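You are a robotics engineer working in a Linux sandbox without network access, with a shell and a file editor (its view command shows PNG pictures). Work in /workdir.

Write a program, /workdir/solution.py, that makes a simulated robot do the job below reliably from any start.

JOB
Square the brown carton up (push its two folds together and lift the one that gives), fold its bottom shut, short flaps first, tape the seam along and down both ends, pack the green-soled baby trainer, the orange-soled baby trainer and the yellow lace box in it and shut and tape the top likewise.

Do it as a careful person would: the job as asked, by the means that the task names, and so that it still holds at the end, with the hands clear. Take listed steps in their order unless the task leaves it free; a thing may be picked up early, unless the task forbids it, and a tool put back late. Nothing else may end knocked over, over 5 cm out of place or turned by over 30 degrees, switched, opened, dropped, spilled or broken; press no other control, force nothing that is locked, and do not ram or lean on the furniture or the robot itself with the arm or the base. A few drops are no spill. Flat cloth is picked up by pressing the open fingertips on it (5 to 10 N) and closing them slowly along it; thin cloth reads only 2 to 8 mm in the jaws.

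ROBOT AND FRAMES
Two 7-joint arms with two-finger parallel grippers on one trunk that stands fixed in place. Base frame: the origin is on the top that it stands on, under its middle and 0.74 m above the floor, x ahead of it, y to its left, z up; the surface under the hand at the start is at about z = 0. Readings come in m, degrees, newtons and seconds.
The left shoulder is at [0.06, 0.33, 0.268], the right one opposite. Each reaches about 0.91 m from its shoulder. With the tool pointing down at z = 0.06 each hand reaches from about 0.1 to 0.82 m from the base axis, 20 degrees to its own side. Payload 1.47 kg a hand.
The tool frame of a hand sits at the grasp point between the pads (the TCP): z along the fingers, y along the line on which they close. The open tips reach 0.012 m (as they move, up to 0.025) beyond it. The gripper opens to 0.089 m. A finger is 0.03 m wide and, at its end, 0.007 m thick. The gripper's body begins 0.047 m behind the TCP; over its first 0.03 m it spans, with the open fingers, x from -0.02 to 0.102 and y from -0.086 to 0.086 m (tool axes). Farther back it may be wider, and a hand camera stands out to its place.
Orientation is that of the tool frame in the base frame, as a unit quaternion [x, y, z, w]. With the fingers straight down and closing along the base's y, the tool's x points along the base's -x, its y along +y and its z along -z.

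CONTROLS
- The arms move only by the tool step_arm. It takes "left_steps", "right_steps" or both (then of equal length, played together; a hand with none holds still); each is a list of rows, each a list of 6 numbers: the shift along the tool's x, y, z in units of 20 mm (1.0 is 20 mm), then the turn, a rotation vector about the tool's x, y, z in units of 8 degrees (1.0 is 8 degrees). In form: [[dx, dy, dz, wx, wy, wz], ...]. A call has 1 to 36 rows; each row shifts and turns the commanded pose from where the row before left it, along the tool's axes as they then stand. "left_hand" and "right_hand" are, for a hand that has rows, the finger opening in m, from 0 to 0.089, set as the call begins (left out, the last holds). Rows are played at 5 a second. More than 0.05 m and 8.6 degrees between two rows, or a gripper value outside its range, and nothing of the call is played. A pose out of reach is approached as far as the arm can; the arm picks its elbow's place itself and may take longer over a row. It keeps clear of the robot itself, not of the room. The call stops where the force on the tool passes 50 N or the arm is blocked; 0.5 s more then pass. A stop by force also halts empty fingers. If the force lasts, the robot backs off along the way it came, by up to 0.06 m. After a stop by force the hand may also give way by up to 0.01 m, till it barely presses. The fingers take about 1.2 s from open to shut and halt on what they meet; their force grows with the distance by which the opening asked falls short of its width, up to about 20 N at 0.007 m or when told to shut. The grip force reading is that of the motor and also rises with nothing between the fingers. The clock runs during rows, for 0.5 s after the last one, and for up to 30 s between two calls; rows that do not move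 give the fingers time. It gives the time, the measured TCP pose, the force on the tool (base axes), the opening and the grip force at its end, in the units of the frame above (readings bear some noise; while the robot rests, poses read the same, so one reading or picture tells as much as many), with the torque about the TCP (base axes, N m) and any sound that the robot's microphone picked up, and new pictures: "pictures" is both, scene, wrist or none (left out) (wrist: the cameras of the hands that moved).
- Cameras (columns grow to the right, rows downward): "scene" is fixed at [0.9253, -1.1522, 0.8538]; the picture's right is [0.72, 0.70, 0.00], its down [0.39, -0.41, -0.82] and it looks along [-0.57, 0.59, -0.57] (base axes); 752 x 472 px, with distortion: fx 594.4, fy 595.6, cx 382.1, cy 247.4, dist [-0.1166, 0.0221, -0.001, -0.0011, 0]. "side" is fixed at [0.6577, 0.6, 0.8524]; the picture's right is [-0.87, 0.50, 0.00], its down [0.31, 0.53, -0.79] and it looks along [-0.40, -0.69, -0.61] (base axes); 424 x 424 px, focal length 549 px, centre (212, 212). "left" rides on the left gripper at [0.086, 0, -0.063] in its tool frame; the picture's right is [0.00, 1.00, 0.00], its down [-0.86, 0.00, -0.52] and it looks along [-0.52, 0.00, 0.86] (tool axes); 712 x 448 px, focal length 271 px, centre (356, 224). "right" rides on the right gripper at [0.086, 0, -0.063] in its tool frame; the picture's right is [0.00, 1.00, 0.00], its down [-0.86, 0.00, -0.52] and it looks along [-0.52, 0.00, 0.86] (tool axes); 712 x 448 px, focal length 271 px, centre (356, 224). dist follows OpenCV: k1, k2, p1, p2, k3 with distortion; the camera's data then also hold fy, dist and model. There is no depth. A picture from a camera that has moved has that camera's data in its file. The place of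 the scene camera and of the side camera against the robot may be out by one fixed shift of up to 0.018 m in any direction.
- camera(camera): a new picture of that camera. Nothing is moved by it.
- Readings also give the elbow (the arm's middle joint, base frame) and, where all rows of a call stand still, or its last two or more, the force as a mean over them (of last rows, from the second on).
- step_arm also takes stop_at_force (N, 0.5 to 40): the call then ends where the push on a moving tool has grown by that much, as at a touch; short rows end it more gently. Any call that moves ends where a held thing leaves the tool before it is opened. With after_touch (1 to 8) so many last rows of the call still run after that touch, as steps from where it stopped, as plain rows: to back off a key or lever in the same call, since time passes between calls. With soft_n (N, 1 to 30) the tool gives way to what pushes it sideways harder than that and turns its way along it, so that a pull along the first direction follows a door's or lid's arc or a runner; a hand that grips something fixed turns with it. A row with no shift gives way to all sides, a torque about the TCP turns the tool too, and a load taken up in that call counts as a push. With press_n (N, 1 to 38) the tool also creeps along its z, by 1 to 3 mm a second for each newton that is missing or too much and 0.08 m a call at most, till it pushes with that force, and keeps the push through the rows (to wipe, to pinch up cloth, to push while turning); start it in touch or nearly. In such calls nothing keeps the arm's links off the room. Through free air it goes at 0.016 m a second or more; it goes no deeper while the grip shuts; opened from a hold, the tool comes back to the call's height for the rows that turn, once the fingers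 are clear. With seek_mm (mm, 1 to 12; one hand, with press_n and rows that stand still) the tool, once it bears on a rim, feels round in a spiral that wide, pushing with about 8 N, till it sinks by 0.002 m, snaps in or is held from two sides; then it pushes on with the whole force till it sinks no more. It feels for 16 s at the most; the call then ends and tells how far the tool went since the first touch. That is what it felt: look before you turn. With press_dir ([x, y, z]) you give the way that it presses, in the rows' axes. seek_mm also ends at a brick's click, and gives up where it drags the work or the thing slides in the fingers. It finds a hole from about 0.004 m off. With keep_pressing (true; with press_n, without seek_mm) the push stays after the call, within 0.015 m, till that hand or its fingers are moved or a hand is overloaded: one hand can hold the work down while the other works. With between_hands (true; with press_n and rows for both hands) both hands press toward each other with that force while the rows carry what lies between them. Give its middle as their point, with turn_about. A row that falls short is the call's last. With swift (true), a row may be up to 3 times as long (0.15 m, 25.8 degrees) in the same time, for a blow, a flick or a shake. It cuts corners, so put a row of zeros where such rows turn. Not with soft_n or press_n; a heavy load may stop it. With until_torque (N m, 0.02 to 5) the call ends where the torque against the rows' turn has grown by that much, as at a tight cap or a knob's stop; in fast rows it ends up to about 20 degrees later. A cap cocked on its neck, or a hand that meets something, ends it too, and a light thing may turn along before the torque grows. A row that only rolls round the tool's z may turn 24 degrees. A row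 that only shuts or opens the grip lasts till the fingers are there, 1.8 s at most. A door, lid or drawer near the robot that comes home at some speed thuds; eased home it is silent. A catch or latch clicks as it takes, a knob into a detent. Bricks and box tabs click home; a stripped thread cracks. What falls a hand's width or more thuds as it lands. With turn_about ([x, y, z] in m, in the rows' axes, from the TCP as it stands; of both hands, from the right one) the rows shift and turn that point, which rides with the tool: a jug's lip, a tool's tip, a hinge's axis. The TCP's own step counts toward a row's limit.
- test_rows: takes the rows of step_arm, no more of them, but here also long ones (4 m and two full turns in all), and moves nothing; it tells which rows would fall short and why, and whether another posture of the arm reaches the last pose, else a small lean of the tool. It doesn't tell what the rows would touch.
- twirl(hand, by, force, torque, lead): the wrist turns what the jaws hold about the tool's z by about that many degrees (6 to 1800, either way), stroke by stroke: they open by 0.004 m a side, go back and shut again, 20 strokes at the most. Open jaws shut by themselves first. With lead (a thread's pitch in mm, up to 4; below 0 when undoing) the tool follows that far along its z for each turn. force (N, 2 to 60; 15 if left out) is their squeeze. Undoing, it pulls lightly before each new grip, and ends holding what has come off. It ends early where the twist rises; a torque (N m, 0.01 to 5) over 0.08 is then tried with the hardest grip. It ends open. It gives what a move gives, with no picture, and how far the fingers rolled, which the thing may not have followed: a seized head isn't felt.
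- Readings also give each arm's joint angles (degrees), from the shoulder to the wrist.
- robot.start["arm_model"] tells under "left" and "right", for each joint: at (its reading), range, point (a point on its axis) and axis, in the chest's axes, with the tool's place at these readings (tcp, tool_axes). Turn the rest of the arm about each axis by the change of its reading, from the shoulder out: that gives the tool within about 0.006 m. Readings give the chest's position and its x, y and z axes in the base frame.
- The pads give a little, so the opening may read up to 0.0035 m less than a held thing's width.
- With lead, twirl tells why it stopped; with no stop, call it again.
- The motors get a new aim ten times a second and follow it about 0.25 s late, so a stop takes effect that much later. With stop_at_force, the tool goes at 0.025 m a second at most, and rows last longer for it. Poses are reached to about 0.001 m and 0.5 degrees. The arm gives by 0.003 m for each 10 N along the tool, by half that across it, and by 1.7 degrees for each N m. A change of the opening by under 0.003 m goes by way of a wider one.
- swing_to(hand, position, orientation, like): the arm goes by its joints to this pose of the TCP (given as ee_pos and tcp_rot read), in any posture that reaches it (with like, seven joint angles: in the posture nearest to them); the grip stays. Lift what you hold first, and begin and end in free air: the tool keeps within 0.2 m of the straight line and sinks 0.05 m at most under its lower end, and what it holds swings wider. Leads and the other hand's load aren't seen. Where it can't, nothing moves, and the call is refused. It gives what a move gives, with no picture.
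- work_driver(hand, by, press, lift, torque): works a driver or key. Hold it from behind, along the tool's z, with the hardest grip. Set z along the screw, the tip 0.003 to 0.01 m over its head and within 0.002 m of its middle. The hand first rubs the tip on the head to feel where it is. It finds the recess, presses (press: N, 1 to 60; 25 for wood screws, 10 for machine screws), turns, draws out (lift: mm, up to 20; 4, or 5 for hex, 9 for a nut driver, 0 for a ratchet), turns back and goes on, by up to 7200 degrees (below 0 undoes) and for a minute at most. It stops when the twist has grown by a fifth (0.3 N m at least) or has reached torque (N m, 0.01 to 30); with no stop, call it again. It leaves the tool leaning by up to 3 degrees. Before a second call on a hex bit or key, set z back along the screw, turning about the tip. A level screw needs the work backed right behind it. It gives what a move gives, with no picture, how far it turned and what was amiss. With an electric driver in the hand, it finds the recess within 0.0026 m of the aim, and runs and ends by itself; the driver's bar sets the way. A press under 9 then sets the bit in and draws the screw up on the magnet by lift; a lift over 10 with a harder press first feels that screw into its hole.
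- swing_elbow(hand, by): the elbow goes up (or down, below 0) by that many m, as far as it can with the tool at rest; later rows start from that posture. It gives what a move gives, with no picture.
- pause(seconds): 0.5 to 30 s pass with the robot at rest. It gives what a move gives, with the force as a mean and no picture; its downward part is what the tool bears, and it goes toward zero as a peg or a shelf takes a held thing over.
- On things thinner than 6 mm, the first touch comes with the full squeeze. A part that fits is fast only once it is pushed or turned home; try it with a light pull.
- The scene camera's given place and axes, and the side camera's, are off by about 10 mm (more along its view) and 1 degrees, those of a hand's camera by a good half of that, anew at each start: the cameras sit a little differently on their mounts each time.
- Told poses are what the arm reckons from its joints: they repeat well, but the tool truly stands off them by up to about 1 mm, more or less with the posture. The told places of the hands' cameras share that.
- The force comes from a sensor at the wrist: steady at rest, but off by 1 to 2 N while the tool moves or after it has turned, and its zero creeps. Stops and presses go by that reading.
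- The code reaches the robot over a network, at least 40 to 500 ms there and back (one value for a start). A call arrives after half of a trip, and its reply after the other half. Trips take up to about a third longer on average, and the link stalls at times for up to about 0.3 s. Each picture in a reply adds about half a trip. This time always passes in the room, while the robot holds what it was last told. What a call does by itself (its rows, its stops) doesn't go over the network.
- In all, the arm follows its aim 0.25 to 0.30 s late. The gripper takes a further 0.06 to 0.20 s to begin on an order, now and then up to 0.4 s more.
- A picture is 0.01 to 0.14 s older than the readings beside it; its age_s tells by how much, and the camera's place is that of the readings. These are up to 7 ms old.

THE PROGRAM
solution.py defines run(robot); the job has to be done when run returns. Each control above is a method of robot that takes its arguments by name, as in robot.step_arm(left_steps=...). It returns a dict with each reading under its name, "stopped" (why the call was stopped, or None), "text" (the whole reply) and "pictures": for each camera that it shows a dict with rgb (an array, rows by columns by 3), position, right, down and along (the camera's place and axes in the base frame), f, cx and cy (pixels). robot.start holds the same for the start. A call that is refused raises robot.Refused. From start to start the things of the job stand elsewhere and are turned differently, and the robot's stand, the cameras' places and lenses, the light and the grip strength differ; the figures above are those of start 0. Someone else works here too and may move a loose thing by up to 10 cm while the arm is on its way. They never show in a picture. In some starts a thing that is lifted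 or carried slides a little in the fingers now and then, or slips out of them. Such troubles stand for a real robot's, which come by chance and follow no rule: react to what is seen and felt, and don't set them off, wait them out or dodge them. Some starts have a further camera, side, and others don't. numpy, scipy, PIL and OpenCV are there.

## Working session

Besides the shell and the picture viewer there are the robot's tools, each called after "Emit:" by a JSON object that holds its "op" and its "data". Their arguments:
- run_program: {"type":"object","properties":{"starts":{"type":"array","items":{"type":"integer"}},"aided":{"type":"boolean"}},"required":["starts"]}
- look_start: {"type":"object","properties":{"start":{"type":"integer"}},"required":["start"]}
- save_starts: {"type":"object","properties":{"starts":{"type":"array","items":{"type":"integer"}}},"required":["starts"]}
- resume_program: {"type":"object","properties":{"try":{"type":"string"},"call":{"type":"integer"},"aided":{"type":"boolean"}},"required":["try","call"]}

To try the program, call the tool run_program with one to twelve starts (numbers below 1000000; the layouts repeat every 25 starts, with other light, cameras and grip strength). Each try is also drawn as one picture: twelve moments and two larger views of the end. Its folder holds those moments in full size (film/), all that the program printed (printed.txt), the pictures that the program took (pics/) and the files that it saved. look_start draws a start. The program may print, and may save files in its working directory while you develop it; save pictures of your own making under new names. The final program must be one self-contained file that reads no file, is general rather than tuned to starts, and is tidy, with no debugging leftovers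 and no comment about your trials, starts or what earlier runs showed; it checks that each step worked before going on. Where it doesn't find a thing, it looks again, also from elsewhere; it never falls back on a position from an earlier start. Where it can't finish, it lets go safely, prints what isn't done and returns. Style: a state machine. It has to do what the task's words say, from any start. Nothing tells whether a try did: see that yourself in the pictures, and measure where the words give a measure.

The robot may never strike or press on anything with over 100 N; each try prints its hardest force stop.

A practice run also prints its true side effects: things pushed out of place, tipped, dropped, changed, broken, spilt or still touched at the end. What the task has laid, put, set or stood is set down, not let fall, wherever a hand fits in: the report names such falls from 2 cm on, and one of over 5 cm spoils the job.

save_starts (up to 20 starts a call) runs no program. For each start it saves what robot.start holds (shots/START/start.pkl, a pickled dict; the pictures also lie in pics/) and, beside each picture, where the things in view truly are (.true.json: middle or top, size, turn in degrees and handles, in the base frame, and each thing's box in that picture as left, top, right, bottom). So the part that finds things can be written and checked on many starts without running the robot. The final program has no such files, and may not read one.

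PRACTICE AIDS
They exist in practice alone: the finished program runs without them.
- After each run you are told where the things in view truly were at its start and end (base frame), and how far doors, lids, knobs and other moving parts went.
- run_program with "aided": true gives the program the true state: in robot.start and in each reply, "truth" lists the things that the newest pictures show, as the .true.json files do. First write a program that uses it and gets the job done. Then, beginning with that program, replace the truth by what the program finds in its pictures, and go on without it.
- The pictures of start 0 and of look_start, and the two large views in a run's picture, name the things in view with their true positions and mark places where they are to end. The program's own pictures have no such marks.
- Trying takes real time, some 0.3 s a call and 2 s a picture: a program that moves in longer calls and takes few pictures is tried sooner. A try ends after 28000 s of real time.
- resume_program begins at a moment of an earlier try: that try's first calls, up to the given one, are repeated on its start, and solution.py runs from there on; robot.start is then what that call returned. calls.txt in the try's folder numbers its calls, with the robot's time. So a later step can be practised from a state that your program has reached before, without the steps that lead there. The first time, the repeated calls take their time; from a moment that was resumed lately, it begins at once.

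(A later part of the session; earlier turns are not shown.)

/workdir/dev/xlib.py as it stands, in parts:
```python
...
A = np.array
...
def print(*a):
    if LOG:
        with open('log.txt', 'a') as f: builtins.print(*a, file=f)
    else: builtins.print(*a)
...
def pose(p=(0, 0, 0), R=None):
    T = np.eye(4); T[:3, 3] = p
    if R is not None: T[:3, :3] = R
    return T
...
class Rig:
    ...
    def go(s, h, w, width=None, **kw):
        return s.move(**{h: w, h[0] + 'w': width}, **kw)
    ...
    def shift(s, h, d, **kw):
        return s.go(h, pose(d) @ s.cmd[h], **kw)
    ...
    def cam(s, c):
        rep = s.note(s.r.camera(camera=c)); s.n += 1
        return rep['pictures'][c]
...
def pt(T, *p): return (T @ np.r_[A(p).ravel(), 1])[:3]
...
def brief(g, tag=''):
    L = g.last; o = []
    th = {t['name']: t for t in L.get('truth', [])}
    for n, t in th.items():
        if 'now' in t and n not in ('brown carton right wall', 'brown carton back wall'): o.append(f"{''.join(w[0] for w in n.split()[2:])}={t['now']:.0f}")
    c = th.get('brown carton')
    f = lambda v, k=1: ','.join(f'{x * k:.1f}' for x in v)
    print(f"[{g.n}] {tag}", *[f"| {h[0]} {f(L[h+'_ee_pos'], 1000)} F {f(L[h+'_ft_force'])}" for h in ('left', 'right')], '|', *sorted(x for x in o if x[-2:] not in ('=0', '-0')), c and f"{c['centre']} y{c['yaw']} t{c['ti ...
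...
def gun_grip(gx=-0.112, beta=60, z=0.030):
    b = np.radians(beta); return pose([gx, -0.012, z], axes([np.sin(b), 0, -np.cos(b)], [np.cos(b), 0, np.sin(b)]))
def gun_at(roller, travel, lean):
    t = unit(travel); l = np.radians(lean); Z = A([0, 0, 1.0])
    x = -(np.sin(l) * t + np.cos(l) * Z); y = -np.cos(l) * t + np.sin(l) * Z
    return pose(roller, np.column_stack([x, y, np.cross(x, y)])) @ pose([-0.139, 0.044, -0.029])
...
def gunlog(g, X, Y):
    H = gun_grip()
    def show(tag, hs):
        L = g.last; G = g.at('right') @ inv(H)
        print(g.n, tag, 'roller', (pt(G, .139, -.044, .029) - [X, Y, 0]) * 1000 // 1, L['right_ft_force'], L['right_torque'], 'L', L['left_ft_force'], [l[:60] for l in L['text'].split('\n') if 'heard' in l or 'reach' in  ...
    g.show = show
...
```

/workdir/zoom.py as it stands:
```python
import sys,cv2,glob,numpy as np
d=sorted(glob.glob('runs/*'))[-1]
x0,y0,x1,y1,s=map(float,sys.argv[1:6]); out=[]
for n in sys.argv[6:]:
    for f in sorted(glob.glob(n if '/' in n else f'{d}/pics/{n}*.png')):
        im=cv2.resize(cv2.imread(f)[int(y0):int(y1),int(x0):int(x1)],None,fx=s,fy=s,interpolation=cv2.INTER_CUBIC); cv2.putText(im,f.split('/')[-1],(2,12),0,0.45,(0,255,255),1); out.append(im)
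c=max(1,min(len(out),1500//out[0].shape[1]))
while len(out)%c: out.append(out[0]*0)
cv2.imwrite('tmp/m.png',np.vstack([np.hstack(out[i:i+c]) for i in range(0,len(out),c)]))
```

Emit:
{"op": "resume_program", "data": {"try": "028_start9", "call": 180, "aided": true}}

```text
start 9: the program ran to its end; ended at 490 s after 20 calls; force stops 0; side effects: pk gun is still touched; picture: runs/030_start9/film.png
truly, at the start (base frame, m): brown carton middle [0.239, -0.058, 0.002], turned -88.0 degrees; green-soled baby trainer middle [0.224, 0.294, 0.029], turned -66.0 degrees; brown carton inside top [0.199, -0.059, 0.079], turned -88.0 degrees; orange-soled baby trainer middle [0.247, 0.154, 0.029], turned 67.0 degrees; yellow lace box middle [0.06, 0.138, 0.013], turned -124.0 degrees; leaflet middle [0.474, -0.144, 0.133], turned -93.0 degrees; notebook middle [0.501, 0.295, 0.007], turned -10.0 degrees; brown carton back top flap middle [0.327, -0.206, 0.011], turned to 0.0 degrees (shut 90.0, open 0.0); brown carton front top flap middle [0.322, -0.056, 0.002], turned to 0.0 degrees (shut 90.0, open 0.0); brown carton left top flap middle [0.318, -0.021, 0.008], turned to 0.0 degrees (shut 90.0, open 0.0); brown carton right top flap middle [0.324, -0.241, 0.004], turned to -0.0 degrees (shut 90.0, open 0.0); brown carton back wall middle [0.243, -0.208, 0.011], turned to 178.0 degrees (shut 90.0, open 0.0); brown carton left wall middle [0.238, -0.023, 0.008], turned to 2.0 degrees (shut 90.0, open 0.0); brown carton right wall middle [0.244, -0.243, 0.004], turned to 2.0 degrees (shut 90.0, open 0.0); brown carton back bottom flap middle [0.159, -0.21, 0.011], turned to 0.0 degrees (shut 90.0, open 0.0); brown carton front bottom flap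 middle [0.155, -0.061, 0.002], turned to 0.0 degrees (shut 90.0, open 0.0)
truly, at the end (base frame, m): brown carton middle [0.149, -0.022, 0.122], turned -89.0 degrees; green-soled baby trainer middle [0.224, 0.294, 0.029], turned -66.0 degrees; brown carton inside top [0.226, -0.021, 0.161], turned -89.0 degrees; orange-soled baby trainer middle [0.359, 0.269, 0.029], turned 1.0 degrees; yellow lace box middle [0.06, 0.138, 0.013], turned -124.0 degrees; brown carton left wall middle [0.224, 0.09, 0.122], turned to 88.8 degrees (shut 90.0, open 0.0); brown carton left bottom flap middle [0.224, 0.051, 0.163], turned to 89.9 degrees (shut 90.0, open 0.0); brown carton left top flap middle [0.224, 0.09, 0.042], turned to 0.0 degrees (shut 90.0, open 0.0); brown carton front bottom flap middle [0.188, -0.022, 0.167], turned to 90.2 degrees (shut 90.0, open 0.0); brown carton back bottom flap middle [0.265, -0.023, 0.167], turned to 90.1 degrees (shut 90.0, open 0.0); red tape gun middle [0.214, -0.373, 0.189], turned 95.0 degrees; brown carton back wall middle [0.303, -0.022, 0.122], turned to 91.2 degrees (shut 90.0, open 0.0); brown carton front top flap middle [0.149, -0.022, 0.038], turned to 0.1 degrees (shut 90.0, open 0.0); brown carton back top flap middle [0.303, -0.022, 0.038], turned to 0.8 degrees (shut 90.0, open 0.0); brown carton right bottom flap middle [0.228, -0.096, 0.163], turned to 89.9 degrees (shut 90.0, open 0.0); brown carton right wall middle [0.229, -0.134, 0.122], turned to 88.8 degrees (shut 90.0, open 0.0)
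truly, parts that move: brown carton back top flap turns from 90 (shut) to 0 (open) degrees: 0 at the start, 0 to 0.8 on the way, 0.8 at the end; brown carton front top flap turns from 90 (shut) to 0 (open) degrees: 0 at the start, 0 to 0.7 on the way, 0.1 at the end; brown carton left top flap turns from 90 (shut) to 0 (open) degrees: 0 at the start, 0 to 0 on the way, 0 at the end; brown carton right top flap turns from 90 (shut) to 0 (open) degrees: -0 at the start, -0 to -0 on the way, -0 at the end; brown carton back wall turns from 90 (shut) to 0 (open) degrees: 178 at the start, 91.2 to 178 on the way, 91.2 at the end; brown carton left wall turns from 90 (shut) to 0 (open) degrees: 2 at the start, 2 to 88.8 on the way, 88.8 at the end; brown carton right wall turns from 90 (shut) to 0 (open) degrees: 2 at the start, 2 to 88.8 on the way, 88.8 at the end; brown carton back bottom flap turns from 90 (shut) to 0 (open) degrees: 0 at the start, 0 to 90.3 on the way, 90.1 at the end
```

```bash
cd /workdir && ./last; python3 zoom.py 140 60 340 300 2.4 '*side'
```

```text
runs/030_start9
1  roller [ -1. -98. 180.] [-0.7, 0.1, 0.6] [0.19, -0.07, 0.0] L [-1.6, 2.2, 0.3] [] 
2  roller [   2. -112.  168.] [0.1, -0.7, 5.8] [1.25, -0.14, -0.06] L [-1.1, 2.3, -0.4] [] 
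[3]  | l 222.4,108.1,156.6 F -1.1,2.3,-0.4 | r 224.6,-326.1,332.4 F 0.1,-0.7,5.8 | bbf=90 btf=1 fbf=90 ftf=1 lbf=90 lw=89 rbf=90 [0.146, -0.02, 0.122] y-91.0 t90 
4  roller [   0. -109.  161.] [-0.8, -0.8, 7.3] [1.42, -0.05, 0.09] L [-1.1, 2.7, -0.8] [] 
5  roller [  -1. -108.  152.] [-0.5, -0.9, 7.7] [1.57, 0.12, 0.07] L [-1.3, 2.9, -0.8] ['heard: rip'] 
6  roller [  -2. -108.  141.] [-0.4, -0.4, 6.5] [1.62, 0.23, 0.17] L [-1.2, 3.1, -0.7] [] 
7  roller [  -2. -108.  131.] [-0.5, -0.6, 6.5] [1.6, 0.16, 0.15] L [-1.2, 3.3, -0.8] ['heard: rip'] 
8  roller [  -1. -108.  121.] [-0.4, -0.8, 6.7] [1.56, 0.08, 0.12] L [-1.2, 3.5, -0.9] [] 
[9]  | l 222.4,108.4,156.3 F -1.2,3.5,-0.9 | r 224.4,-323.9,282.4 F -0.4,-0.8,6.7 | bbf=90 btf=1 fbf=90 ftf=1 lbf=90 lw=89 rbf=90 [0.146, -0.02, 0.122] y-91.0 t90 
10  roller [  -1. -185.  109.] [-0.2, -0.5, 4.8] [1.32, 0.07, 0.14] L [-0.6, 1.5, 0.5] ['heard: rip'] 
[11]  | l 222.5,107.9,156.8 F -0.6,1.5,0.5 | r 224.3,-413.1,255.3 F -0.2,-0.5,4.8 | bbf=90 btf=1 fbf=90 ftf=1 lbf=90 lw=89 rbf=90 [0.145, -0.051, 0.143] y-91.0 t90 
12  roller [  -1. -117.  108.] [0.0, 0.4, -3.3] [-0.62, -0.1, 0.03] L [-0.6, 1.5, 0.6] ['heard: snap'] 
13  roller [   1. -118.  107.] [0.3, -2.0, -2.4] [-0.73, -0.13, -0.02] L [-1.1, 4.3, 1.4] [] 
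14  roller [   2. -123.  107.] [-0.7, -9.5, 1.5] [-1.08, -0.16, -0.11] L [-0.6, 7.7, 2.6] [] 
15  roller [   3. -125.  109.] [-1.5, -13.0, 5.2] [-1.14, 0.0, 0.02] L [-0.3, 9.8, 2.7] [] 
16  roller [   4. -126.  110.] [-1.2, -15.7, 9.5] [-1.2, -0.07, -0.03] L [-0.3, 10.8, 2.9] [] 
17  roller [   6. -126.  112.] [-0.4, -15.7, 11.4] [-1.2, -0.13, -0.07] L [-0.5, 11.0, 3.2] [] 
18  roller [   7. -125.  114.] [-0.4, -16.2, 14.3] [-1.2, -0.27, -0.15] L [-0.3, 11.1, 3.2] [] 
19  roller [   1. -253.   97.] [0.2, 0.5, -3.8] [-0.62, -0.04, 0.08] L [-0.3, 1.2, 0.9] [] 
[20]  | l 222.4,107.9,156.5 F -0.3,1.2,0.9 | r 224.5,-485.6,235.4 F 0.2,0.5,-3.8 | bbf=90 btf=1 fbf=90 lbf=90 lw=89 rbf=90 [0.149, -0.022, 0.122] y-89.0 t90 
```

View /workdir/tmp/m.png

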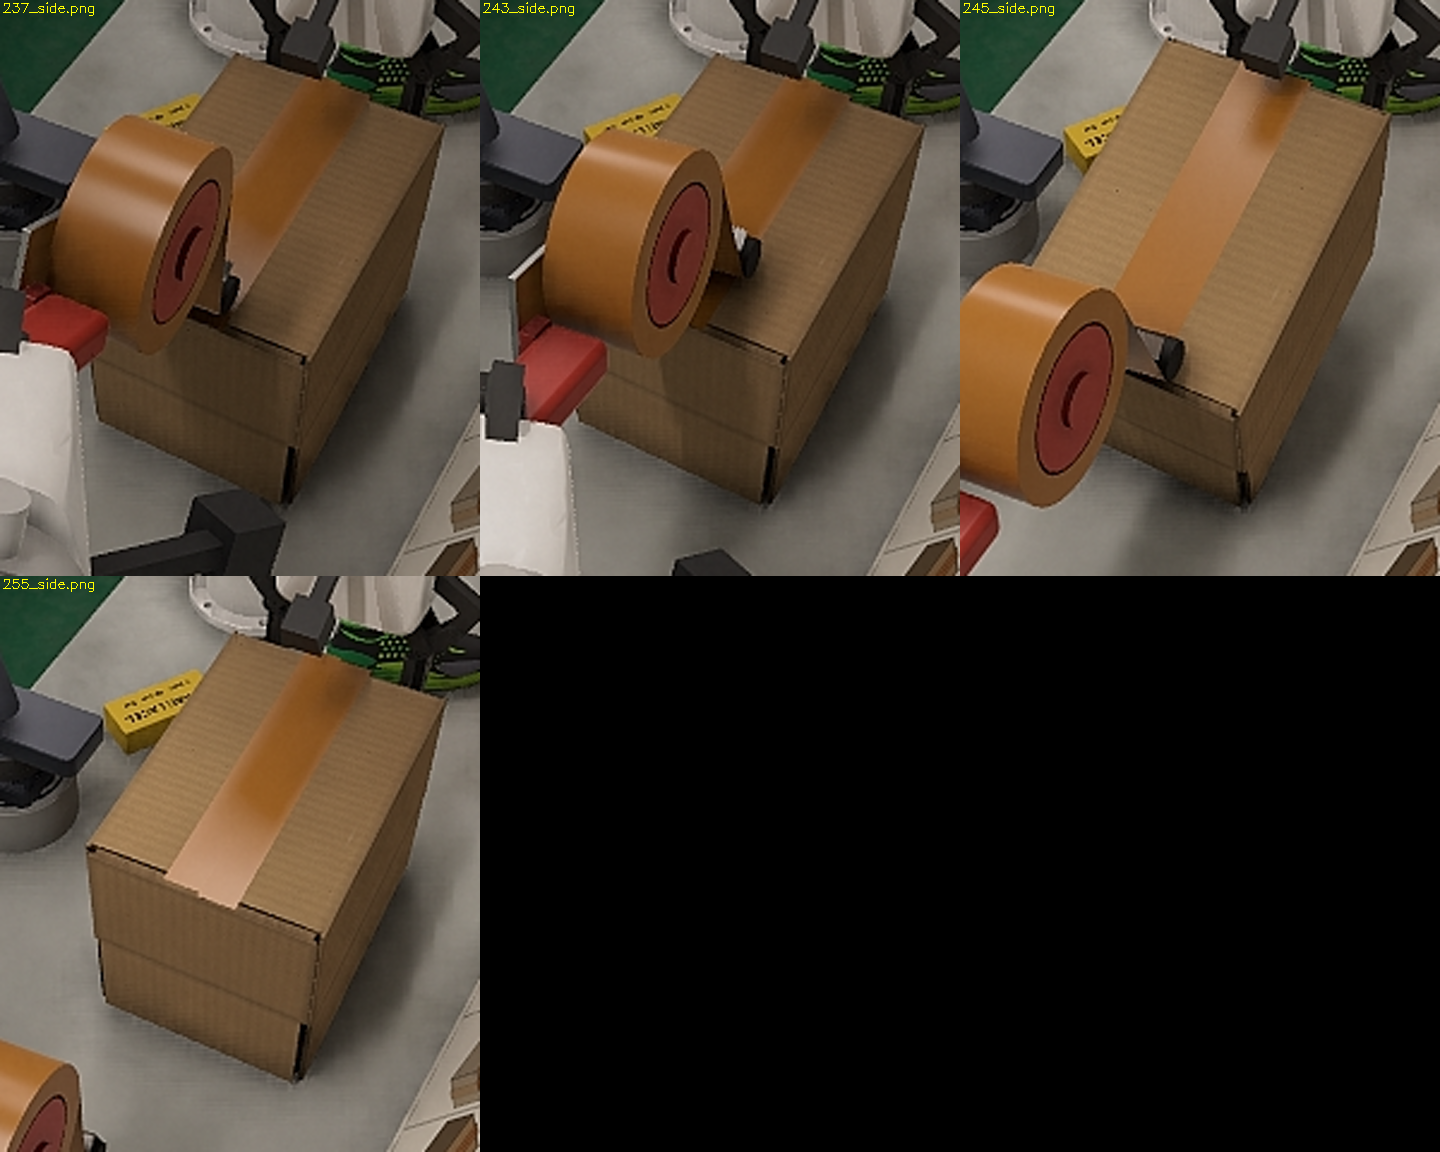

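```bash
cd /workdir && cat >> dev/xlib.py <<'E'
def roller_pose(X, Y, y, z, lean, F=(0, 0)):
    G = gun_at([X, Y + y, z], [0, -1, 0], lean); T = G @ gun_grip(); f = A([0, *F]); w = A([0, 0, -4.2]); p = T[:3, 3]
    M = np.cross(pt(G, .139, -.044, .029) - p, f) + np.cross(pt(G, .03, 0.01, .029) - p, w); f = f + w
    d = 0.00015 * (f + T[:3, 2] * (f @ T[:3, 2]))
    return pose(p - d, Rot.from_rotvec(-np.radians(1.7) * M).as_matrix() @ T[:3, :3])
E
cat > dev/e17.py <<'E'
def run(robot):
    g = Rig(robot); H = gun_grip(); X = 0.2225; Y = -0.0215; gunlog(g, X, Y)
    W = lambda *a: roller_pose(X, Y, *a)
    g.shift('left', [0, -0.002, 0])
    g.go('right', W(-.1, .183, 72, (0, 4)), turn=2)
    def corner(a, F):
        n = A([-np.sin(np.radians(a)), np.cos(np.radians(a))]); return W(-.111 + .016 * n[0], .167 + .016 * n[1], 72, F * n)
    for a in (0, 30, 60, 90): g.go('right', corner(a, 4), step=0.003, hold=2)
    g.cam('side'); brief(g)
    for z, F in ((.155, 4), (.14, 3), (.125, 2), (.11, 1.5), (.095, 1)): g.go('right', W(-.127, z, 72, (-F, 0)), step=0.004, hold=2)
    g.cam('side'); brief(g)
    g.go('right', W(-.22, .08, 72), step=0.01, hold=2); g.cam('side'); brief(g)
    g.go('right', W(-.127, .11, 72, (-3, 0)), step=0.005, hold=2)
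    for l in (65, 60, 56, 52, 48, 44, 40):
        g.go('right', W(-.127, .11, l, (-3, 0)), step=0.004, turn=2, hold=2)
        if 'snap' in g.last['text']: print(l); break
    g.go('right', W(-.25, .10, 65), step=0.01, hold=2); g.cam('side'); brief(g)
E
./mk e17
```

```text
(no output)
```

Emit:
{"op": "resume_program", "data": {"try": "028_start9", "call": 180, "aided": true}}

```text
start 9: the program ran to its end; ended at 499 s after 25 calls; force stops 0; side effects: pk gun is still touched; picture: runs/031_start9/film.png
truly, at the start (base frame, m): brown carton middle [0.239, -0.058, 0.002], turned -88.0 degrees; green-soled baby trainer middle [0.224, 0.294, 0.029], turned -66.0 degrees; brown carton inside top [0.199, -0.059, 0.079], turned -88.0 degrees; orange-soled baby trainer middle [0.247, 0.154, 0.029], turned 67.0 degrees; yellow lace box middle [0.06, 0.138, 0.013], turned -124.0 degrees; leaflet middle [0.474, -0.144, 0.133], turned -93.0 degrees; notebook middle [0.501, 0.295, 0.007], turned -10.0 degrees; brown carton back top flap middle [0.327, -0.206, 0.011], turned to 0.0 degrees (shut 90.0, open 0.0); brown carton front top flap middle [0.322, -0.056, 0.002], turned to 0.0 degrees (shut 90.0, open 0.0); brown carton left top flap middle [0.318, -0.021, 0.008], turned to 0.0 degrees (shut 90.0, open 0.0); brown carton right top flap middle [0.324, -0.241, 0.004], turned to -0.0 degrees (shut 90.0, open 0.0); brown carton back wall middle [0.243, -0.208, 0.011], turned to 178.0 degrees (shut 90.0, open 0.0); brown carton left wall middle [0.238, -0.023, 0.008], turned to 2.0 degrees (shut 90.0, open 0.0); brown carton right wall middle [0.244, -0.243, 0.004], turned to 2.0 degrees (shut 90.0, open 0.0); brown carton back bottom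 flap middle [0.159, -0.21, 0.011], turned to 0.0 degrees (shut 90.0, open 0.0); brown carton front bottom flap middle [0.155, -0.061, 0.002], turned to 0.0 degrees (shut 90.0, open 0.0)
truly, at the end (base frame, m): brown carton middle [0.15, -0.022, 0.122], turned -89.0 degrees; green-soled baby trainer middle [0.224, 0.294, 0.029], turned -66.0 degrees; brown carton inside top [0.227, -0.021, 0.161], turned -89.0 degrees; orange-soled baby trainer middle [0.359, 0.269, 0.029], turned 1.0 degrees; yellow lace box middle [0.06, 0.138, 0.013], turned -124.0 degrees; brown carton left wall middle [0.225, 0.09, 0.122], turned to 88.8 degrees (shut 90.0, open 0.0); brown carton left bottom flap middle [0.225, 0.051, 0.163], turned to 89.8 degrees (shut 90.0, open 0.0); brown carton left top flap middle [0.225, 0.09, 0.042], turned to 0.0 degrees (shut 90.0, open 0.0); brown carton front bottom flap middle [0.188, -0.022, 0.167], turned to 90.1 degrees (shut 90.0, open 0.0); brown carton back bottom flap middle [0.265, -0.023, 0.167], turned to 90.0 degrees (shut 90.0, open 0.0); red tape gun middle [0.22, -0.379, 0.204], turned 92.0 degrees; brown carton back wall middle [0.304, -0.022, 0.122], turned to 91.2 degrees (shut 90.0, open 0.0); brown carton front top flap middle [0.15, -0.022, 0.038], turned to 0.6 degrees (shut 90.0, open 0.0); brown carton back top flap middle [0.303, -0.022, 0.038], turned to 0.8 degrees (shut 90.0, open 0.0); brown carton right bottom flap middle [0.229, -0.096, 0.163], turned to 89.8 degrees (shut 90.0, open 0.0); brown carton right wall middle [0.229, -0.134, 0.122], turned to 88.8 degrees (shut 90.0, open 0.0)
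truly, parts that move: brown carton back top flap turns from 90 (shut) to 0 (open) degrees: 0 at the start, 0 to 0.8 on the way, 0.8 at the end; brown carton front top flap turns from 90 (shut) to 0 (open) degrees: 0 at the start, 0 to 0.7 on the way, 0.6 at the end; brown carton left top flap turns from 90 (shut) to 0 (open) degrees: 0 at the start, 0 to 0 on the way, 0 at the end; brown carton right top flap turns from 90 (shut) to 0 (open) degrees: -0 at the start, -0 to -0 on the way, -0 at the end; brown carton back wall turns from 90 (shut) to 0 (open) degrees: 178 at the start, 91.2 to 178 on the way, 91.2 at the end; brown carton left wall turns from 90 (shut) to 0 (open) degrees: 2 at the start, 2 to 88.8 on the way, 88.8 at the end; brown carton right wall turns from 90 (shut) to 0 (open) degrees: 2 at the start, 2 to 88.8 on the way, 88.8 at the end; brown carton back bottom flap turns from 90 (shut) to 0 (open) degrees: 0 at the start, 0 to 90.3 on the way, 90 at the end
```

```bash
cd /workdir && ./last; python3 zoom.py 140 100 340 300 1.85 '*side'
```

```text
runs/031_start9
1  roller [ -1. -98. 180.] [-0.7, 0.1, 0.6] [0.19, -0.07, 0.0] L [-1.6, 2.2, 0.3] [] 
2  roller [   0. -102.  179.] [0.1, 0.3, -0.7] [0.09, -0.05, 0.04] L [-1.1, 2.0, 0.6] ['heard: rip'] 
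3  roller [   0. -114.  179.] [0.0, 0.3, -0.7] [0.12, -0.03, 0.04] L [-1.1, 2.0, 0.3] [] 
4  roller [   1. -123.  175.] [0.2, -2.3, -1.3] [-0.41, -0.04, 0.04] L [-1.5, 3.7, -0.2] [] 
5  roller [   1. -127.  172.] [0.2, -2.1, -2.5] [-0.51, 0.0, 0.07] L [-1.6, 3.0, -0.1] [] 
6  roller [   0. -127.  167.] [0.0, -0.7, -3.7] [-0.79, -0.04, 0.04] L [-1.0, 1.7, 0.7] [] 
[7]  | l 222.7,107.7,156.3 F -1.0,1.7,0.7 | r 223.4,-377.2,275.0 F 0.0,-0.7,-3.7 | bbf=90 btf=1 fbf=90 ftf=1 lbf=90 lw=89 rbf=90 [0.15, -0.022, 0.122] y-89.0 t90 
8  roller [   0. -127.  157.] [0.0, -0.8, -3.9] [-0.78, -0.02, 0.05] L [-1.0, 1.8, 0.7] [] 
9  roller [   0. -127.  143.] [0.1, -0.4, -3.0] [-0.79, -0.07, 0.06] L [-0.9, 2.4, 0.8] [] 
10  roller [   1. -127.  128.] [0.4, -0.1, -3.6] [-0.71, -0.03, 0.09] L [-0.9, 2.2, 0.7] [] 
11  roller [   1. -127.  112.] [0.4, 0.1, -3.3] [-0.71, -0.05, 0.09] L [-0.8, 1.7, 0.7] [] 
12  roller [   1. -127.   99.] [0.1, 0.8, -3.5] [-0.67, -0.04, 0.09] L [-0.7, 1.8, 0.8] [] 
[13]  | l 222.6,107.7,156.2 F -0.7,1.8,0.8 | r 223.9,-378.9,203.2 F 0.1,0.8,-3.5 | bbf=90 btf=1 fbf=90 ftf=1 lbf=90 lw=89 rbf=90 [0.15, -0.022, 0.122] y-89.0 t90 
14  roller [   1. -221.   83.] [0.2, 0.5, -3.7] [-0.63, -0.02, 0.08] L [-0.8, 1.8, 0.8] ['heard: snap'] 
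[15]  | l 222.6,107.7,156.2 F -0.8,1.8,0.8 | r 224.4,-472.0,189.4 F 0.2,0.5,-3.7 | bbf=90 btf=1 fbf=90 ftf=1 lbf=90 lw=89 rbf=90 [0.15, -0.022, 0.122] y-89.0 t90 
16  roller [   0. -127.  113.] [0.2, 0.3, -3.5] [-0.64, -0.03, 0.06] L [-0.7, 1.4, 0.6] [] 
17  roller [   0. -126.  114.] [0.0, -1.0, -3.9] [-0.79, -0.02, 0.02] L [-0.8, 2.7, 0.6] [] 
18  roller [   0. -126.  113.] [0.0, -0.9, -3.6] [-0.78, -0.02, 0.03] L [-0.7, 2.5, 0.7] [] 
19  roller [   1. -126.  113.] [-0.3, -1.2, -4.0] [-0.9, -0.04, 0.01] L [-0.5, 2.4, 0.6] [] 
20  roller [   0. -125.  113.] [0.0, -1.4, -4.1] [-0.78, -0.01, -0.01] L [-0.5, 2.5, 0.8] [] 
21  roller [   1. -125.  113.] [-0.4, -1.8, -4.2] [-0.74, -0.03, -0.07] L [-0.7, 2.8, 0.9] [] 
22  roller [  -1. -125.  112.] [-0.1, -1.5, -3.4] [-0.96, -0.07, 0.01] L [-0.7, 3.1, 1.1] [] 
23  roller [   0. -125.  112.] [-0.2, -1.7, -4.6] [-0.87, 0.02, -0.01] L [-0.5, 3.0, 0.6] [] 
24  roller [   1. -252.  102.] [0.1, 0.2, -3.7] [-0.6, -0.02, 0.04] L [-0.5, 1.3, 0.9] [] 
[25]  | l 222.6,107.6,156.1 F -0.5,1.3,0.9 | r 224.3,-487.3,236.8 F 0.1,0.2,-3.7 | bbf=90 btf=1 fbf=90 ftf=1 lbf=90 lw=89 rbf=90 [0.15, -0.022, 0.122] y-89.0 t90 
```

View /workdir/tmp/m.png

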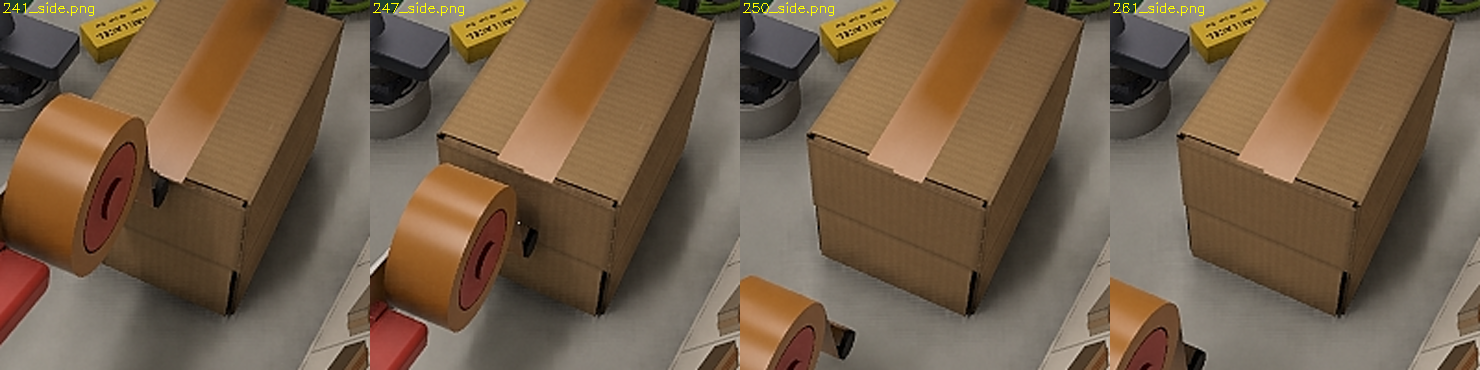

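```bash
cd /workdir && cat > dev/e17.py <<'E'
def run(robot):
    g = Rig(robot); H = gun_grip(); X = 0.2225; Y = -0.0215; gunlog(g, X, Y)
    W = lambda *a: roller_pose(X, Y, *a)
    g.shift('left', [0, -0.003, 0])
    g.go('right', W(-.1, .182, 72, (0, 4)), turn=2)
    def corner(a, F):
        n = A([-np.sin(np.radians(a)), np.cos(np.radians(a))]); return W(-.108 + .016 * n[0], .166 + .016 * n[1], 72, F * n)
    for a in (0, 30, 60, 90): g.go('right', corner(a, 4), step=0.003, hold=3)
    g.cam('side'); brief(g)
    for z, F in ((.16, 5), (.15, 5), (.14, 5), (.14, 3), (.13, 3), (.13, 1), (.12, 1), (.12, -1), (.11, -1)):
        g.go('right', W(-.122, z, 72, (-F, 0)), step=0.004, hold=4)
    g.cam('side'); brief(g)
    for y in (-.135, -.145, -.16, -.18, -.2, -.22): g.go('right', W(y, .11, 72), step=0.01, hold=2)
    g.go('right', W(-.25, .10, 65), step=0.01, hold=2); g.cam('side'); brief(g)
E
./mk e17
```

```text
(no output)
```

Emit:
{"op": "resume_program", "data": {"try": "028_start9", "call": 180, "aided": true}}

```text
start 9: the program ran to its end; ended at 489 s after 25 calls; force stops 0; side effects: pk gun is still touched; picture: runs/032_start9/film.png
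truly, at the start (base frame, m): brown carton middle [0.239, -0.058, 0.002], turned -88.0 degrees; green-soled baby trainer middle [0.224, 0.294, 0.029], turned -66.0 degrees; brown carton inside top [0.199, -0.059, 0.079], turned -88.0 degrees; orange-soled baby trainer middle [0.247, 0.154, 0.029], turned 67.0 degrees; yellow lace box middle [0.06, 0.138, 0.013], turned -124.0 degrees; leaflet middle [0.474, -0.144, 0.133], turned -93.0 degrees; notebook middle [0.501, 0.295, 0.007], turned -10.0 degrees; brown carton back top flap middle [0.327, -0.206, 0.011], turned to 0.0 degrees (shut 90.0, open 0.0); brown carton front top flap middle [0.322, -0.056, 0.002], turned to 0.0 degrees (shut 90.0, open 0.0); brown carton left top flap middle [0.318, -0.021, 0.008], turned to 0.0 degrees (shut 90.0, open 0.0); brown carton right top flap middle [0.324, -0.241, 0.004], turned to -0.0 degrees (shut 90.0, open 0.0); brown carton back wall middle [0.243, -0.208, 0.011], turned to 178.0 degrees (shut 90.0, open 0.0); brown carton left wall middle [0.238, -0.023, 0.008], turned to 2.0 degrees (shut 90.0, open 0.0); brown carton right wall middle [0.244, -0.243, 0.004], turned to 2.0 degrees (shut 90.0, open 0.0); brown carton back bottom flap middle [0.159, -0.21, 0.011], turned to 0.0 degrees (shut 90.0, open 0.0); brown carton front bottom flap middle [0.155, -0.061, 0.002], turned to 0.0 degrees (shut 90.0, open 0.0)
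truly, at the end (base frame, m): brown carton middle [0.149, -0.023, 0.122], turned -89.0 degrees; green-soled baby trainer middle [0.224, 0.294, 0.029], turned -66.0 degrees; brown carton inside top [0.226, -0.022, 0.161], turned -89.0 degrees; orange-soled baby trainer middle [0.359, 0.269, 0.029], turned 1.0 degrees; yellow lace box middle [0.06, 0.138, 0.013], turned -124.0 degrees; brown carton left wall middle [0.224, 0.088, 0.122], turned to 88.9 degrees (shut 90.0, open 0.0); brown carton left bottom flap middle [0.224, 0.05, 0.163], turned to 90.0 degrees (shut 90.0, open 0.0); brown carton left top flap middle [0.224, 0.088, 0.042], turned to 0.0 degrees (shut 90.0, open 0.0); brown carton front bottom flap middle [0.187, -0.023, 0.167], turned to 90.2 degrees (shut 90.0, open 0.0); brown carton back bottom flap middle [0.265, -0.024, 0.167], turned to 90.3 degrees (shut 90.0, open 0.0); red tape gun middle [0.218, -0.378, 0.197], turned 93.0 degrees; brown carton back wall middle [0.303, -0.023, 0.122], turned to 91.1 degrees (shut 90.0, open 0.0); brown carton front top flap middle [0.149, -0.024, 0.038], turned to -0.9 degrees (shut 90.0, open 0.0); brown carton back top flap middle [0.302, -0.023, 0.038], turned to 1.3 degrees (shut 90.0, open 0.0); brown carton right bottom flap middle [0.228, -0.097, 0.163], turned to 90.0 degrees (shut 90.0, open 0.0); brown carton right wall middle [0.228, -0.135, 0.122], turned to 88.9 degrees (shut 90.0, open 0.0)
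truly, parts that move: brown carton back top flap turns from 90 (shut) to 0 (open) degrees: 0 at the start, 0 to 1.4 on the way, 1.3 at the end; brown carton front top flap turns from 90 (shut) to 0 (open) degrees: 0 at the start, -1 to 0.7 on the way, -0.9 at the end; brown carton left top flap turns from 90 (shut) to 0 (open) degrees: 0 at the start, 0 to 0 on the way, 0 at the end; brown carton right top flap turns from 90 (shut) to 0 (open) degrees: -0 at the start, -0 to -0 on the way, -0 at the end; brown carton back wall turns from 90 (shut) to 0 (open) degrees: 178 at the start, 91.1 to 178 on the way, 91.1 at the end; brown carton left wall turns from 90 (shut) to 0 (open) degrees: 2 at the start, 2 to 88.9 on the way, 88.9 at the end; brown carton right wall turns from 90 (shut) to 0 (open) degrees: 2 at the start, 2 to 88.9 on the way, 88.9 at the end; brown carton back bottom flap turns from 90 (shut) to 0 (open) degrees: 0 at the start, 0 to 90.3 on the way, 90.3 at the end
```

```bash
cd /workdir && ./last; python3 zoom.py 140 100 340 300 2.4 '*side'
```

```text
runs/032_start9
1  roller [  0. -99. 180.] [-0.6, -0.1, 0.6] [0.18, -0.09, -0.02] L [-1.8, 3.5, 1.2] [] 
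2  roller [   0. -102.  179.] [-0.4, 0.9, 1.2] [0.47, -0.01, 0.09] L [-1.2, 2.5, 0.9] ['heard: rip'] 
3  roller [   0. -110.  179.] [0.3, 0.7, 1.4] [0.48, -0.07, 0.02] L [-1.1, 2.4, 0.7] [] 
4  roller [  -1. -117.  179.] [-0.3, -0.4, 1.2] [0.42, -0.05, 0.07] L [-0.6, 1.9, -0.2] [] 
5  roller [   1. -124.  173.] [-0.1, -3.0, 0.9] [0.01, -0.05, 0.07] L [-1.6, 3.3, -0.9] [] 
6  roller [   1. -124.  173.] [0.3, -4.2, 3.4] [0.47, -0.08, 0.1] L [-1.6, 4.3, -1.3] [] 
[7]  | l 222.4,107.9,155.8 F -1.6,4.3,-1.3 | r 224.2,-376.2,275.7 F 0.3,-4.2,3.4 | bbf=90 btf=1 fbf=90 lbf=90 lw=89 rbf=90 [0.147, -0.021, 0.122] y-90.0 t90 
8  roller [   3. -123.  170.] [-0.2, -9.3, 6.7] [0.94, -0.1, -0.01] L [-1.7, 7.1, 0.0] [] 
9  roller [   5. -124.  162.] [0.4, -12.6, 8.6] [0.98, -0.16, -0.02] L [-1.7, 9.6, 1.3] [] 
10  roller [   5. -124.  155.] [-0.5, -17.5, 11.3] [1.31, -0.19, -0.05] L [-1.3, 13.6, 2.1] [] 
11  roller [   5. -124.  155.] [-0.2, -17.4, 11.1] [1.32, -0.18, -0.03] L [-1.2, 13.5, 2.3] [] 
12  roller [   5. -125.  149.] [-0.4, -20.6, 13.0] [1.73, -0.14, 0.11] L [-1.0, 16.3, 3.0] [] 
13  roller [   4. -125.  147.] [-0.5, -19.3, 12.8] [1.72, -0.15, 0.12] L [-1.0, 16.3, 3.0] [] 
14  roller [  -1. -118.  135.] [-0.2, -0.4, 6.1] [1.55, 0.09, 0.17] L [-0.5, 6.3, 2.9] [] 
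15  roller [  -2. -119.  133.] [0.0, 0.8, 5.6] [1.51, 0.09, 0.22] L [-0.7, 5.5, 3.0] [] 
16  roller [  -2. -119.  123.] [-0.4, 0.2, 5.2] [1.51, 0.09, 0.18] L [-0.6, 5.3, 2.6] [] 
[17]  | l 222.7,107.4,157.5 F -0.6,5.3,2.6 | r 224.0,-373.6,220.5 F -0.4,0.2,5.2 | bbf=90 btf=1 fbf=90 ftf=-1 lbf=90 lw=89 rbf=90 [0.149, -0.022, 0.123] y-89.0 t90 
18  roller [   1. -134.  119.] [0.0, -3.3, 4.3] [1.25, -0.02, 0.11] L [0.0, 5.7, 0.3] [] 
19  roller [   1. -148.  108.] [0.1, 0.5, -3.3] [-0.68, -0.07, 0.07] L [-0.5, 1.1, 0.8] [] 
20  roller [   1. -161.  111.] [0.1, 0.6, -3.8] [-0.61, -0.02, 0.08] L [-0.5, 1.3, 0.7] [] 
21  roller [   1. -181.  111.] [-0.2, 0.9, -3.2] [-0.71, -0.08, 0.06] L [-0.3, 1.2, 0.9] ['heard: snap'] 
22  roller [   0. -201.  112.] [0.1, 0.4, -3.6] [-0.64, -0.04, 0.05] L [-0.5, 1.4, 0.9] [] 
23  roller [   1. -221.  112.] [0.2, 0.6, -3.8] [-0.61, -0.02, 0.08] L [-0.3, 1.4, 1.0] [] 
24  roller [   1. -250.  103.] [0.0, 0.2, -3.7] [-0.6, -0.04, 0.03] L [-0.2, 1.3, 0.8] [] 
[25]  | l 222.5,106.9,156.5 F -0.2,1.3,0.8 | r 224.6,-486.2,236.3 F 0.0,0.2,-3.7 | bbf=90 btf=1 fbf=90 ftf=-1 lbf=90 lw=89 rbf=90 [0.149, -0.023, 0.122] y-89.0 t90 
```

View /workdir/tmp/m.png

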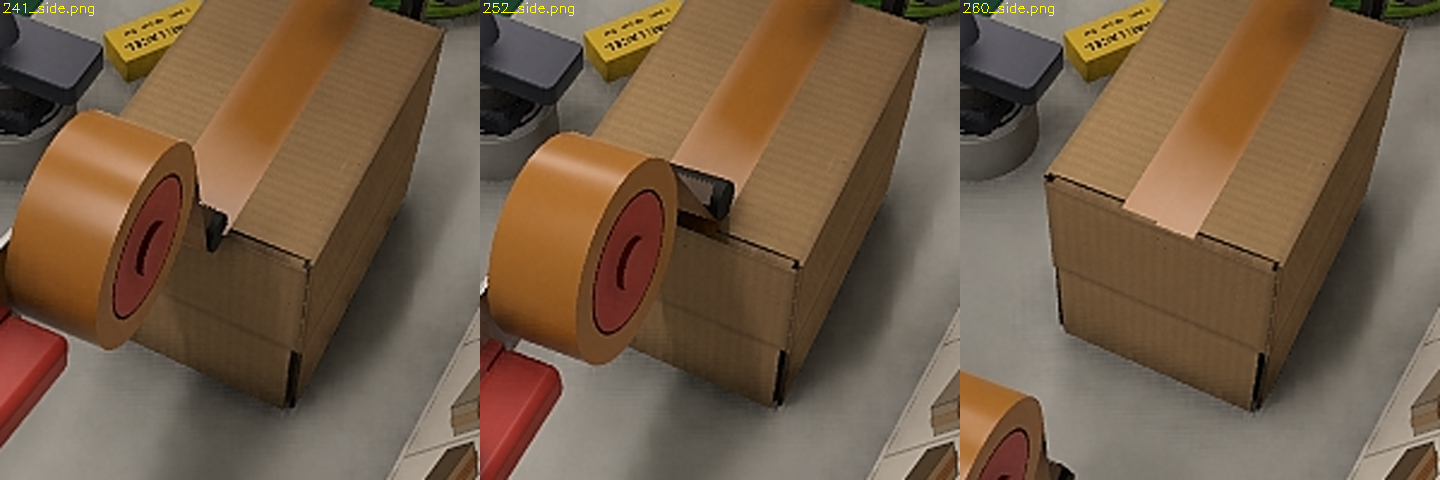

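```bash
cd /workdir && cat > dev/e17.py <<'E'
def run(robot):
    g = Rig(robot); H = gun_grip(); X = 0.2225; Y = -0.0215; gunlog(g, X, Y)
    W = lambda *a: roller_pose(X, Y, *a)
    g.shift('left', [0, -0.003, 0])
    g.go('right', W(-.1, .182, 72, (0, 4)), turn=2)
    g.go('right', [W(-.112, .182, 72, (0, 4)), W(-.122, .178, 72, (-2, 3)), W(-.131, .168, 72), W(-.13, .159, 72)], step=0.003, hold=3)
    for y in (-.126, -.123, -.121, -.119, -.117):
        g.go('right', W(y, .159, 72), step=0.004, hold=4)
        if g.F('right')[1] < -4: break
    g.cam('side'); brief(g)
    for z, d in ((.15, 0), (.14, 0), (.14, .0015), (.13, .0015), (.13, .003), (.12, .003), (.12, .004), (.11, .004)):
        g.go('right', W(y - d, z, 72), step=0.004, hold=4)
    g.cam('side'); brief(g)
    for y in (-.135, -.145, -.16, -.17, -.18, -.2, -.22): g.go('right', W(y, .11, 72), step=0.01, hold=2)
    g.go('right', W(-.25, .10, 65), step=0.01, hold=2); g.cam('side'); brief(g)
E
./mk e17
```

```text
(no output)
```

Emit:
{"op": "resume_program", "data": {"try": "028_start9", "call": 180, "aided": true}}

```text
start 9: the program ran to its end; ended at 491 s after 25 calls; force stops 0; side effects: pk gun is still touched; picture: runs/033_start9/film.png
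truly, at the start (base frame, m): brown carton middle [0.239, -0.058, 0.002], turned -88.0 degrees; green-soled baby trainer middle [0.224, 0.294, 0.029], turned -66.0 degrees; brown carton inside top [0.199, -0.059, 0.079], turned -88.0 degrees; orange-soled baby trainer middle [0.247, 0.154, 0.029], turned 67.0 degrees; yellow lace box middle [0.06, 0.138, 0.013], turned -124.0 degrees; leaflet middle [0.474, -0.144, 0.133], turned -93.0 degrees; notebook middle [0.501, 0.295, 0.007], turned -10.0 degrees; brown carton back top flap middle [0.327, -0.206, 0.011], turned to 0.0 degrees (shut 90.0, open 0.0); brown carton front top flap middle [0.322, -0.056, 0.002], turned to 0.0 degrees (shut 90.0, open 0.0); brown carton left top flap middle [0.318, -0.021, 0.008], turned to 0.0 degrees (shut 90.0, open 0.0); brown carton right top flap middle [0.324, -0.241, 0.004], turned to -0.0 degrees (shut 90.0, open 0.0); brown carton back wall middle [0.243, -0.208, 0.011], turned to 178.0 degrees (shut 90.0, open 0.0); brown carton left wall middle [0.238, -0.023, 0.008], turned to 2.0 degrees (shut 90.0, open 0.0); brown carton right wall middle [0.244, -0.243, 0.004], turned to 2.0 degrees (shut 90.0, open 0.0); brown carton back bottom flap middle [0.159, -0.21, 0.011], turned to 0.0 degrees (shut 90.0, open 0.0); brown carton front bottom flap middle [0.155, -0.061, 0.002], turned to 0.0 degrees (shut 90.0, open 0.0)
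truly, at the end (base frame, m): brown carton middle [0.149, -0.023, 0.122], turned -89.0 degrees; green-soled baby trainer middle [0.224, 0.294, 0.029], turned -66.0 degrees; brown carton inside top [0.226, -0.021, 0.161], turned -89.0 degrees; orange-soled baby trainer middle [0.359, 0.269, 0.029], turned 1.0 degrees; yellow lace box middle [0.06, 0.138, 0.013], turned -124.0 degrees; brown carton left wall middle [0.224, 0.089, 0.122], turned to 88.8 degrees (shut 90.0, open 0.0); brown carton left bottom flap middle [0.224, 0.051, 0.163], turned to 89.8 degrees (shut 90.0, open 0.0); brown carton left top flap middle [0.224, 0.089, 0.042], turned to 0.0 degrees (shut 90.0, open 0.0); brown carton front bottom flap middle [0.187, -0.022, 0.167], turned to 90.1 degrees (shut 90.0, open 0.0); brown carton back bottom flap middle [0.265, -0.023, 0.167], turned to 90.1 degrees (shut 90.0, open 0.0); red tape gun middle [0.22, -0.378, 0.204], turned 92.0 degrees; brown carton back wall middle [0.303, -0.023, 0.122], turned to 91.2 degrees (shut 90.0, open 0.0); brown carton front top flap middle [0.149, -0.023, 0.038], turned to 0.4 degrees (shut 90.0, open 0.0); brown carton back top flap middle [0.302, -0.023, 0.038], turned to 0.8 degrees (shut 90.0, open 0.0); brown carton right bottom flap middle [0.228, -0.096, 0.163], turned to 89.8 degrees (shut 90.0, open 0.0); brown carton right wall middle [0.228, -0.135, 0.122], turned to 88.8 degrees (shut 90.0, open 0.0)
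truly, parts that move: brown carton back top flap turns from 90 (shut) to 0 (open) degrees: 0 at the start, 0 to 0.8 on the way, 0.8 at the end; brown carton front top flap turns from 90 (shut) to 0 (open) degrees: 0 at the start, 0 to 0.7 on the way, 0.4 at the end; brown carton left top flap turns from 90 (shut) to 0 (open) degrees: 0 at the start, 0 to 0 on the way, 0 at the end; brown carton right top flap turns from 90 (shut) to 0 (open) degrees: -0 at the start, -0 to -0 on the way, -0 at the end; brown carton back wall turns from 90 (shut) to 0 (open) degrees: 178 at the start, 91.2 to 178 on the way, 91.2 at the end; brown carton left wall turns from 90 (shut) to 0 (open) degrees: 2 at the start, 2 to 88.8 on the way, 88.8 at the end; brown carton right wall turns from 90 (shut) to 0 (open) degrees: 2 at the start, 2 to 88.8 on the way, 88.8 at the end; brown carton back bottom flap turns from 90 (shut) to 0 (open) degrees: 0 at the start, 0 to 90.3 on the way, 90.1 at the end
```

```bash
cd /workdir && ./last; python3 zoom.py 140 100 340 300 2.4 '*side'
```

```text
runs/033_start9
1  roller [  0. -99. 180.] [-0.6, -0.1, 0.6] [0.18, -0.09, -0.02] L [-1.8, 3.5, 1.2] [] 
2  roller [  -1. -102.  179.] [-0.1, 1.0, 1.9] [0.62, -0.07, 0.0] L [-1.3, 2.4, 1.1] ['heard: rip'] 
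3  roller [   0. -131.  160.] [0.3, 0.3, -3.7] [-0.62, -0.02, 0.08] L [-0.6, 0.9, 0.2] [] 
4  roller [   1. -128.  159.] [0.1, -1.1, -3.3] [-0.83, -0.07, 0.0] L [-0.8, 2.8, 0.4] [] 
5  roller [   1. -127.  158.] [0.3, -3.5, -2.9] [-1.02, -0.06, 0.01] L [-0.8, 4.3, 0.4] ['heard: rip'] 
6  roller [   2. -126.  157.] [-0.1, -5.9, -3.0] [-1.13, -0.04, -0.05] L [-0.7, 6.0, 1.2] [] 
[7]  | l 222.7,108.3,156.6 F -0.7,6.0,1.2 | r 225.1,-374.3,267.8 F -0.1,-5.9,-3.0 | bbf=90 btf=1 fbf=90 lbf=90 lw=89 rbf=90 [0.149, -0.021, 0.122] y-89.0 t90 
8  roller [   1. -126.  148.] [0.5, -4.9, -2.9] [-1.12, -0.02, 0.08] L [-0.6, 6.2, 1.1] ['heard: rip'] 
9  roller [   1. -126.  137.] [0.1, -3.6, -2.8] [-1.09, -0.05, 0.07] L [-0.5, 6.1, 1.2] [] 
10  roller [   1. -126.  138.] [0.3, -2.9, -3.4] [-1.01, -0.06, -0.02] L [-0.5, 5.1, 1.0] [] 
11  roller [   1. -126.  129.] [0.0, -2.7, -2.8] [-1.02, -0.08, 0.03] L [-0.2, 5.1, 1.1] ['heard: rip'] 
12  roller [   1. -127.  129.] [0.1, -1.6, -3.4] [-0.93, -0.07, -0.01] L [-0.3, 3.7, 0.5] [] 
13  roller [   0. -127.  119.] [0.2, -2.5, -2.8] [-0.95, -0.07, 0.04] L [-0.3, 3.8, 0.7] [] 
14  roller [   0. -127.  120.] [-0.3, -0.9, -3.5] [-0.82, -0.06, 0.0] L [-0.3, 2.8, 0.7] [] 
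15  roller [   0. -128.  110.] [-0.4, -0.4, -3.7] [-0.73, -0.04, 0.0] L [-0.5, 2.4, 0.6] [] 
[16]  | l 222.8,107.1,156.9 F -0.5,2.4,0.6 | r 224.3,-377.6,218.4 F -0.4,-0.4,-3.7 | bbf=90 btf=1 fbf=90 lbf=90 lw=89 rbf=90 [0.149, -0.023, 0.122] y-89.0 t90 
17  roller [   0. -136.  111.] [0.2, 0.3, -3.4] [-0.66, -0.04, 0.05] L [-0.3, 1.4, 0.7] [] 
18  roller [   0. -146.  111.] [0.0, 0.6, -3.7] [-0.64, -0.03, 0.06] L [-0.5, 1.2, 0.8] [] 
19  roller [   0. -161.  111.] [0.4, 0.4, -3.3] [-0.67, -0.04, 0.08] L [-0.3, 1.4, 0.8] [] 
20  roller [   0. -171.  111.] [-0.1, 0.5, -3.8] [-0.61, -0.02, 0.04] L [-0.1, 1.6, 0.8] [] 
21  roller [   0. -182.  112.] [0.1, 0.5, -3.5] [-0.64, -0.03, 0.06] L [-0.2, 1.3, 0.8] [] 
22  roller [   0. -202.  111.] [0.1, 0.5, -3.5] [-0.64, -0.04, 0.07] L [-0.1, 1.4, 0.7] [] 
23  roller [   1. -221.  112.] [0.2, 0.3, -3.6] [-0.63, -0.02, 0.06] L [-0.2, 1.4, 0.8] ['heard: snap'] 
24  roller [   0. -251.  103.] [0.3, 0.9, -3.5] [-0.66, -0.02, 0.11] L [-0.1, 1.7, 0.8] [] 
[25]  | l 222.8,107.0,156.9 F -0.1,1.7,0.8 | r 224.8,-486.9,235.9 F 0.3,0.9,-3.5 | bbf=90 btf=1 fbf=90 lbf=90 lw=89 rbf=90 [0.149, -0.023, 0.122] y-89.0 t90 
```

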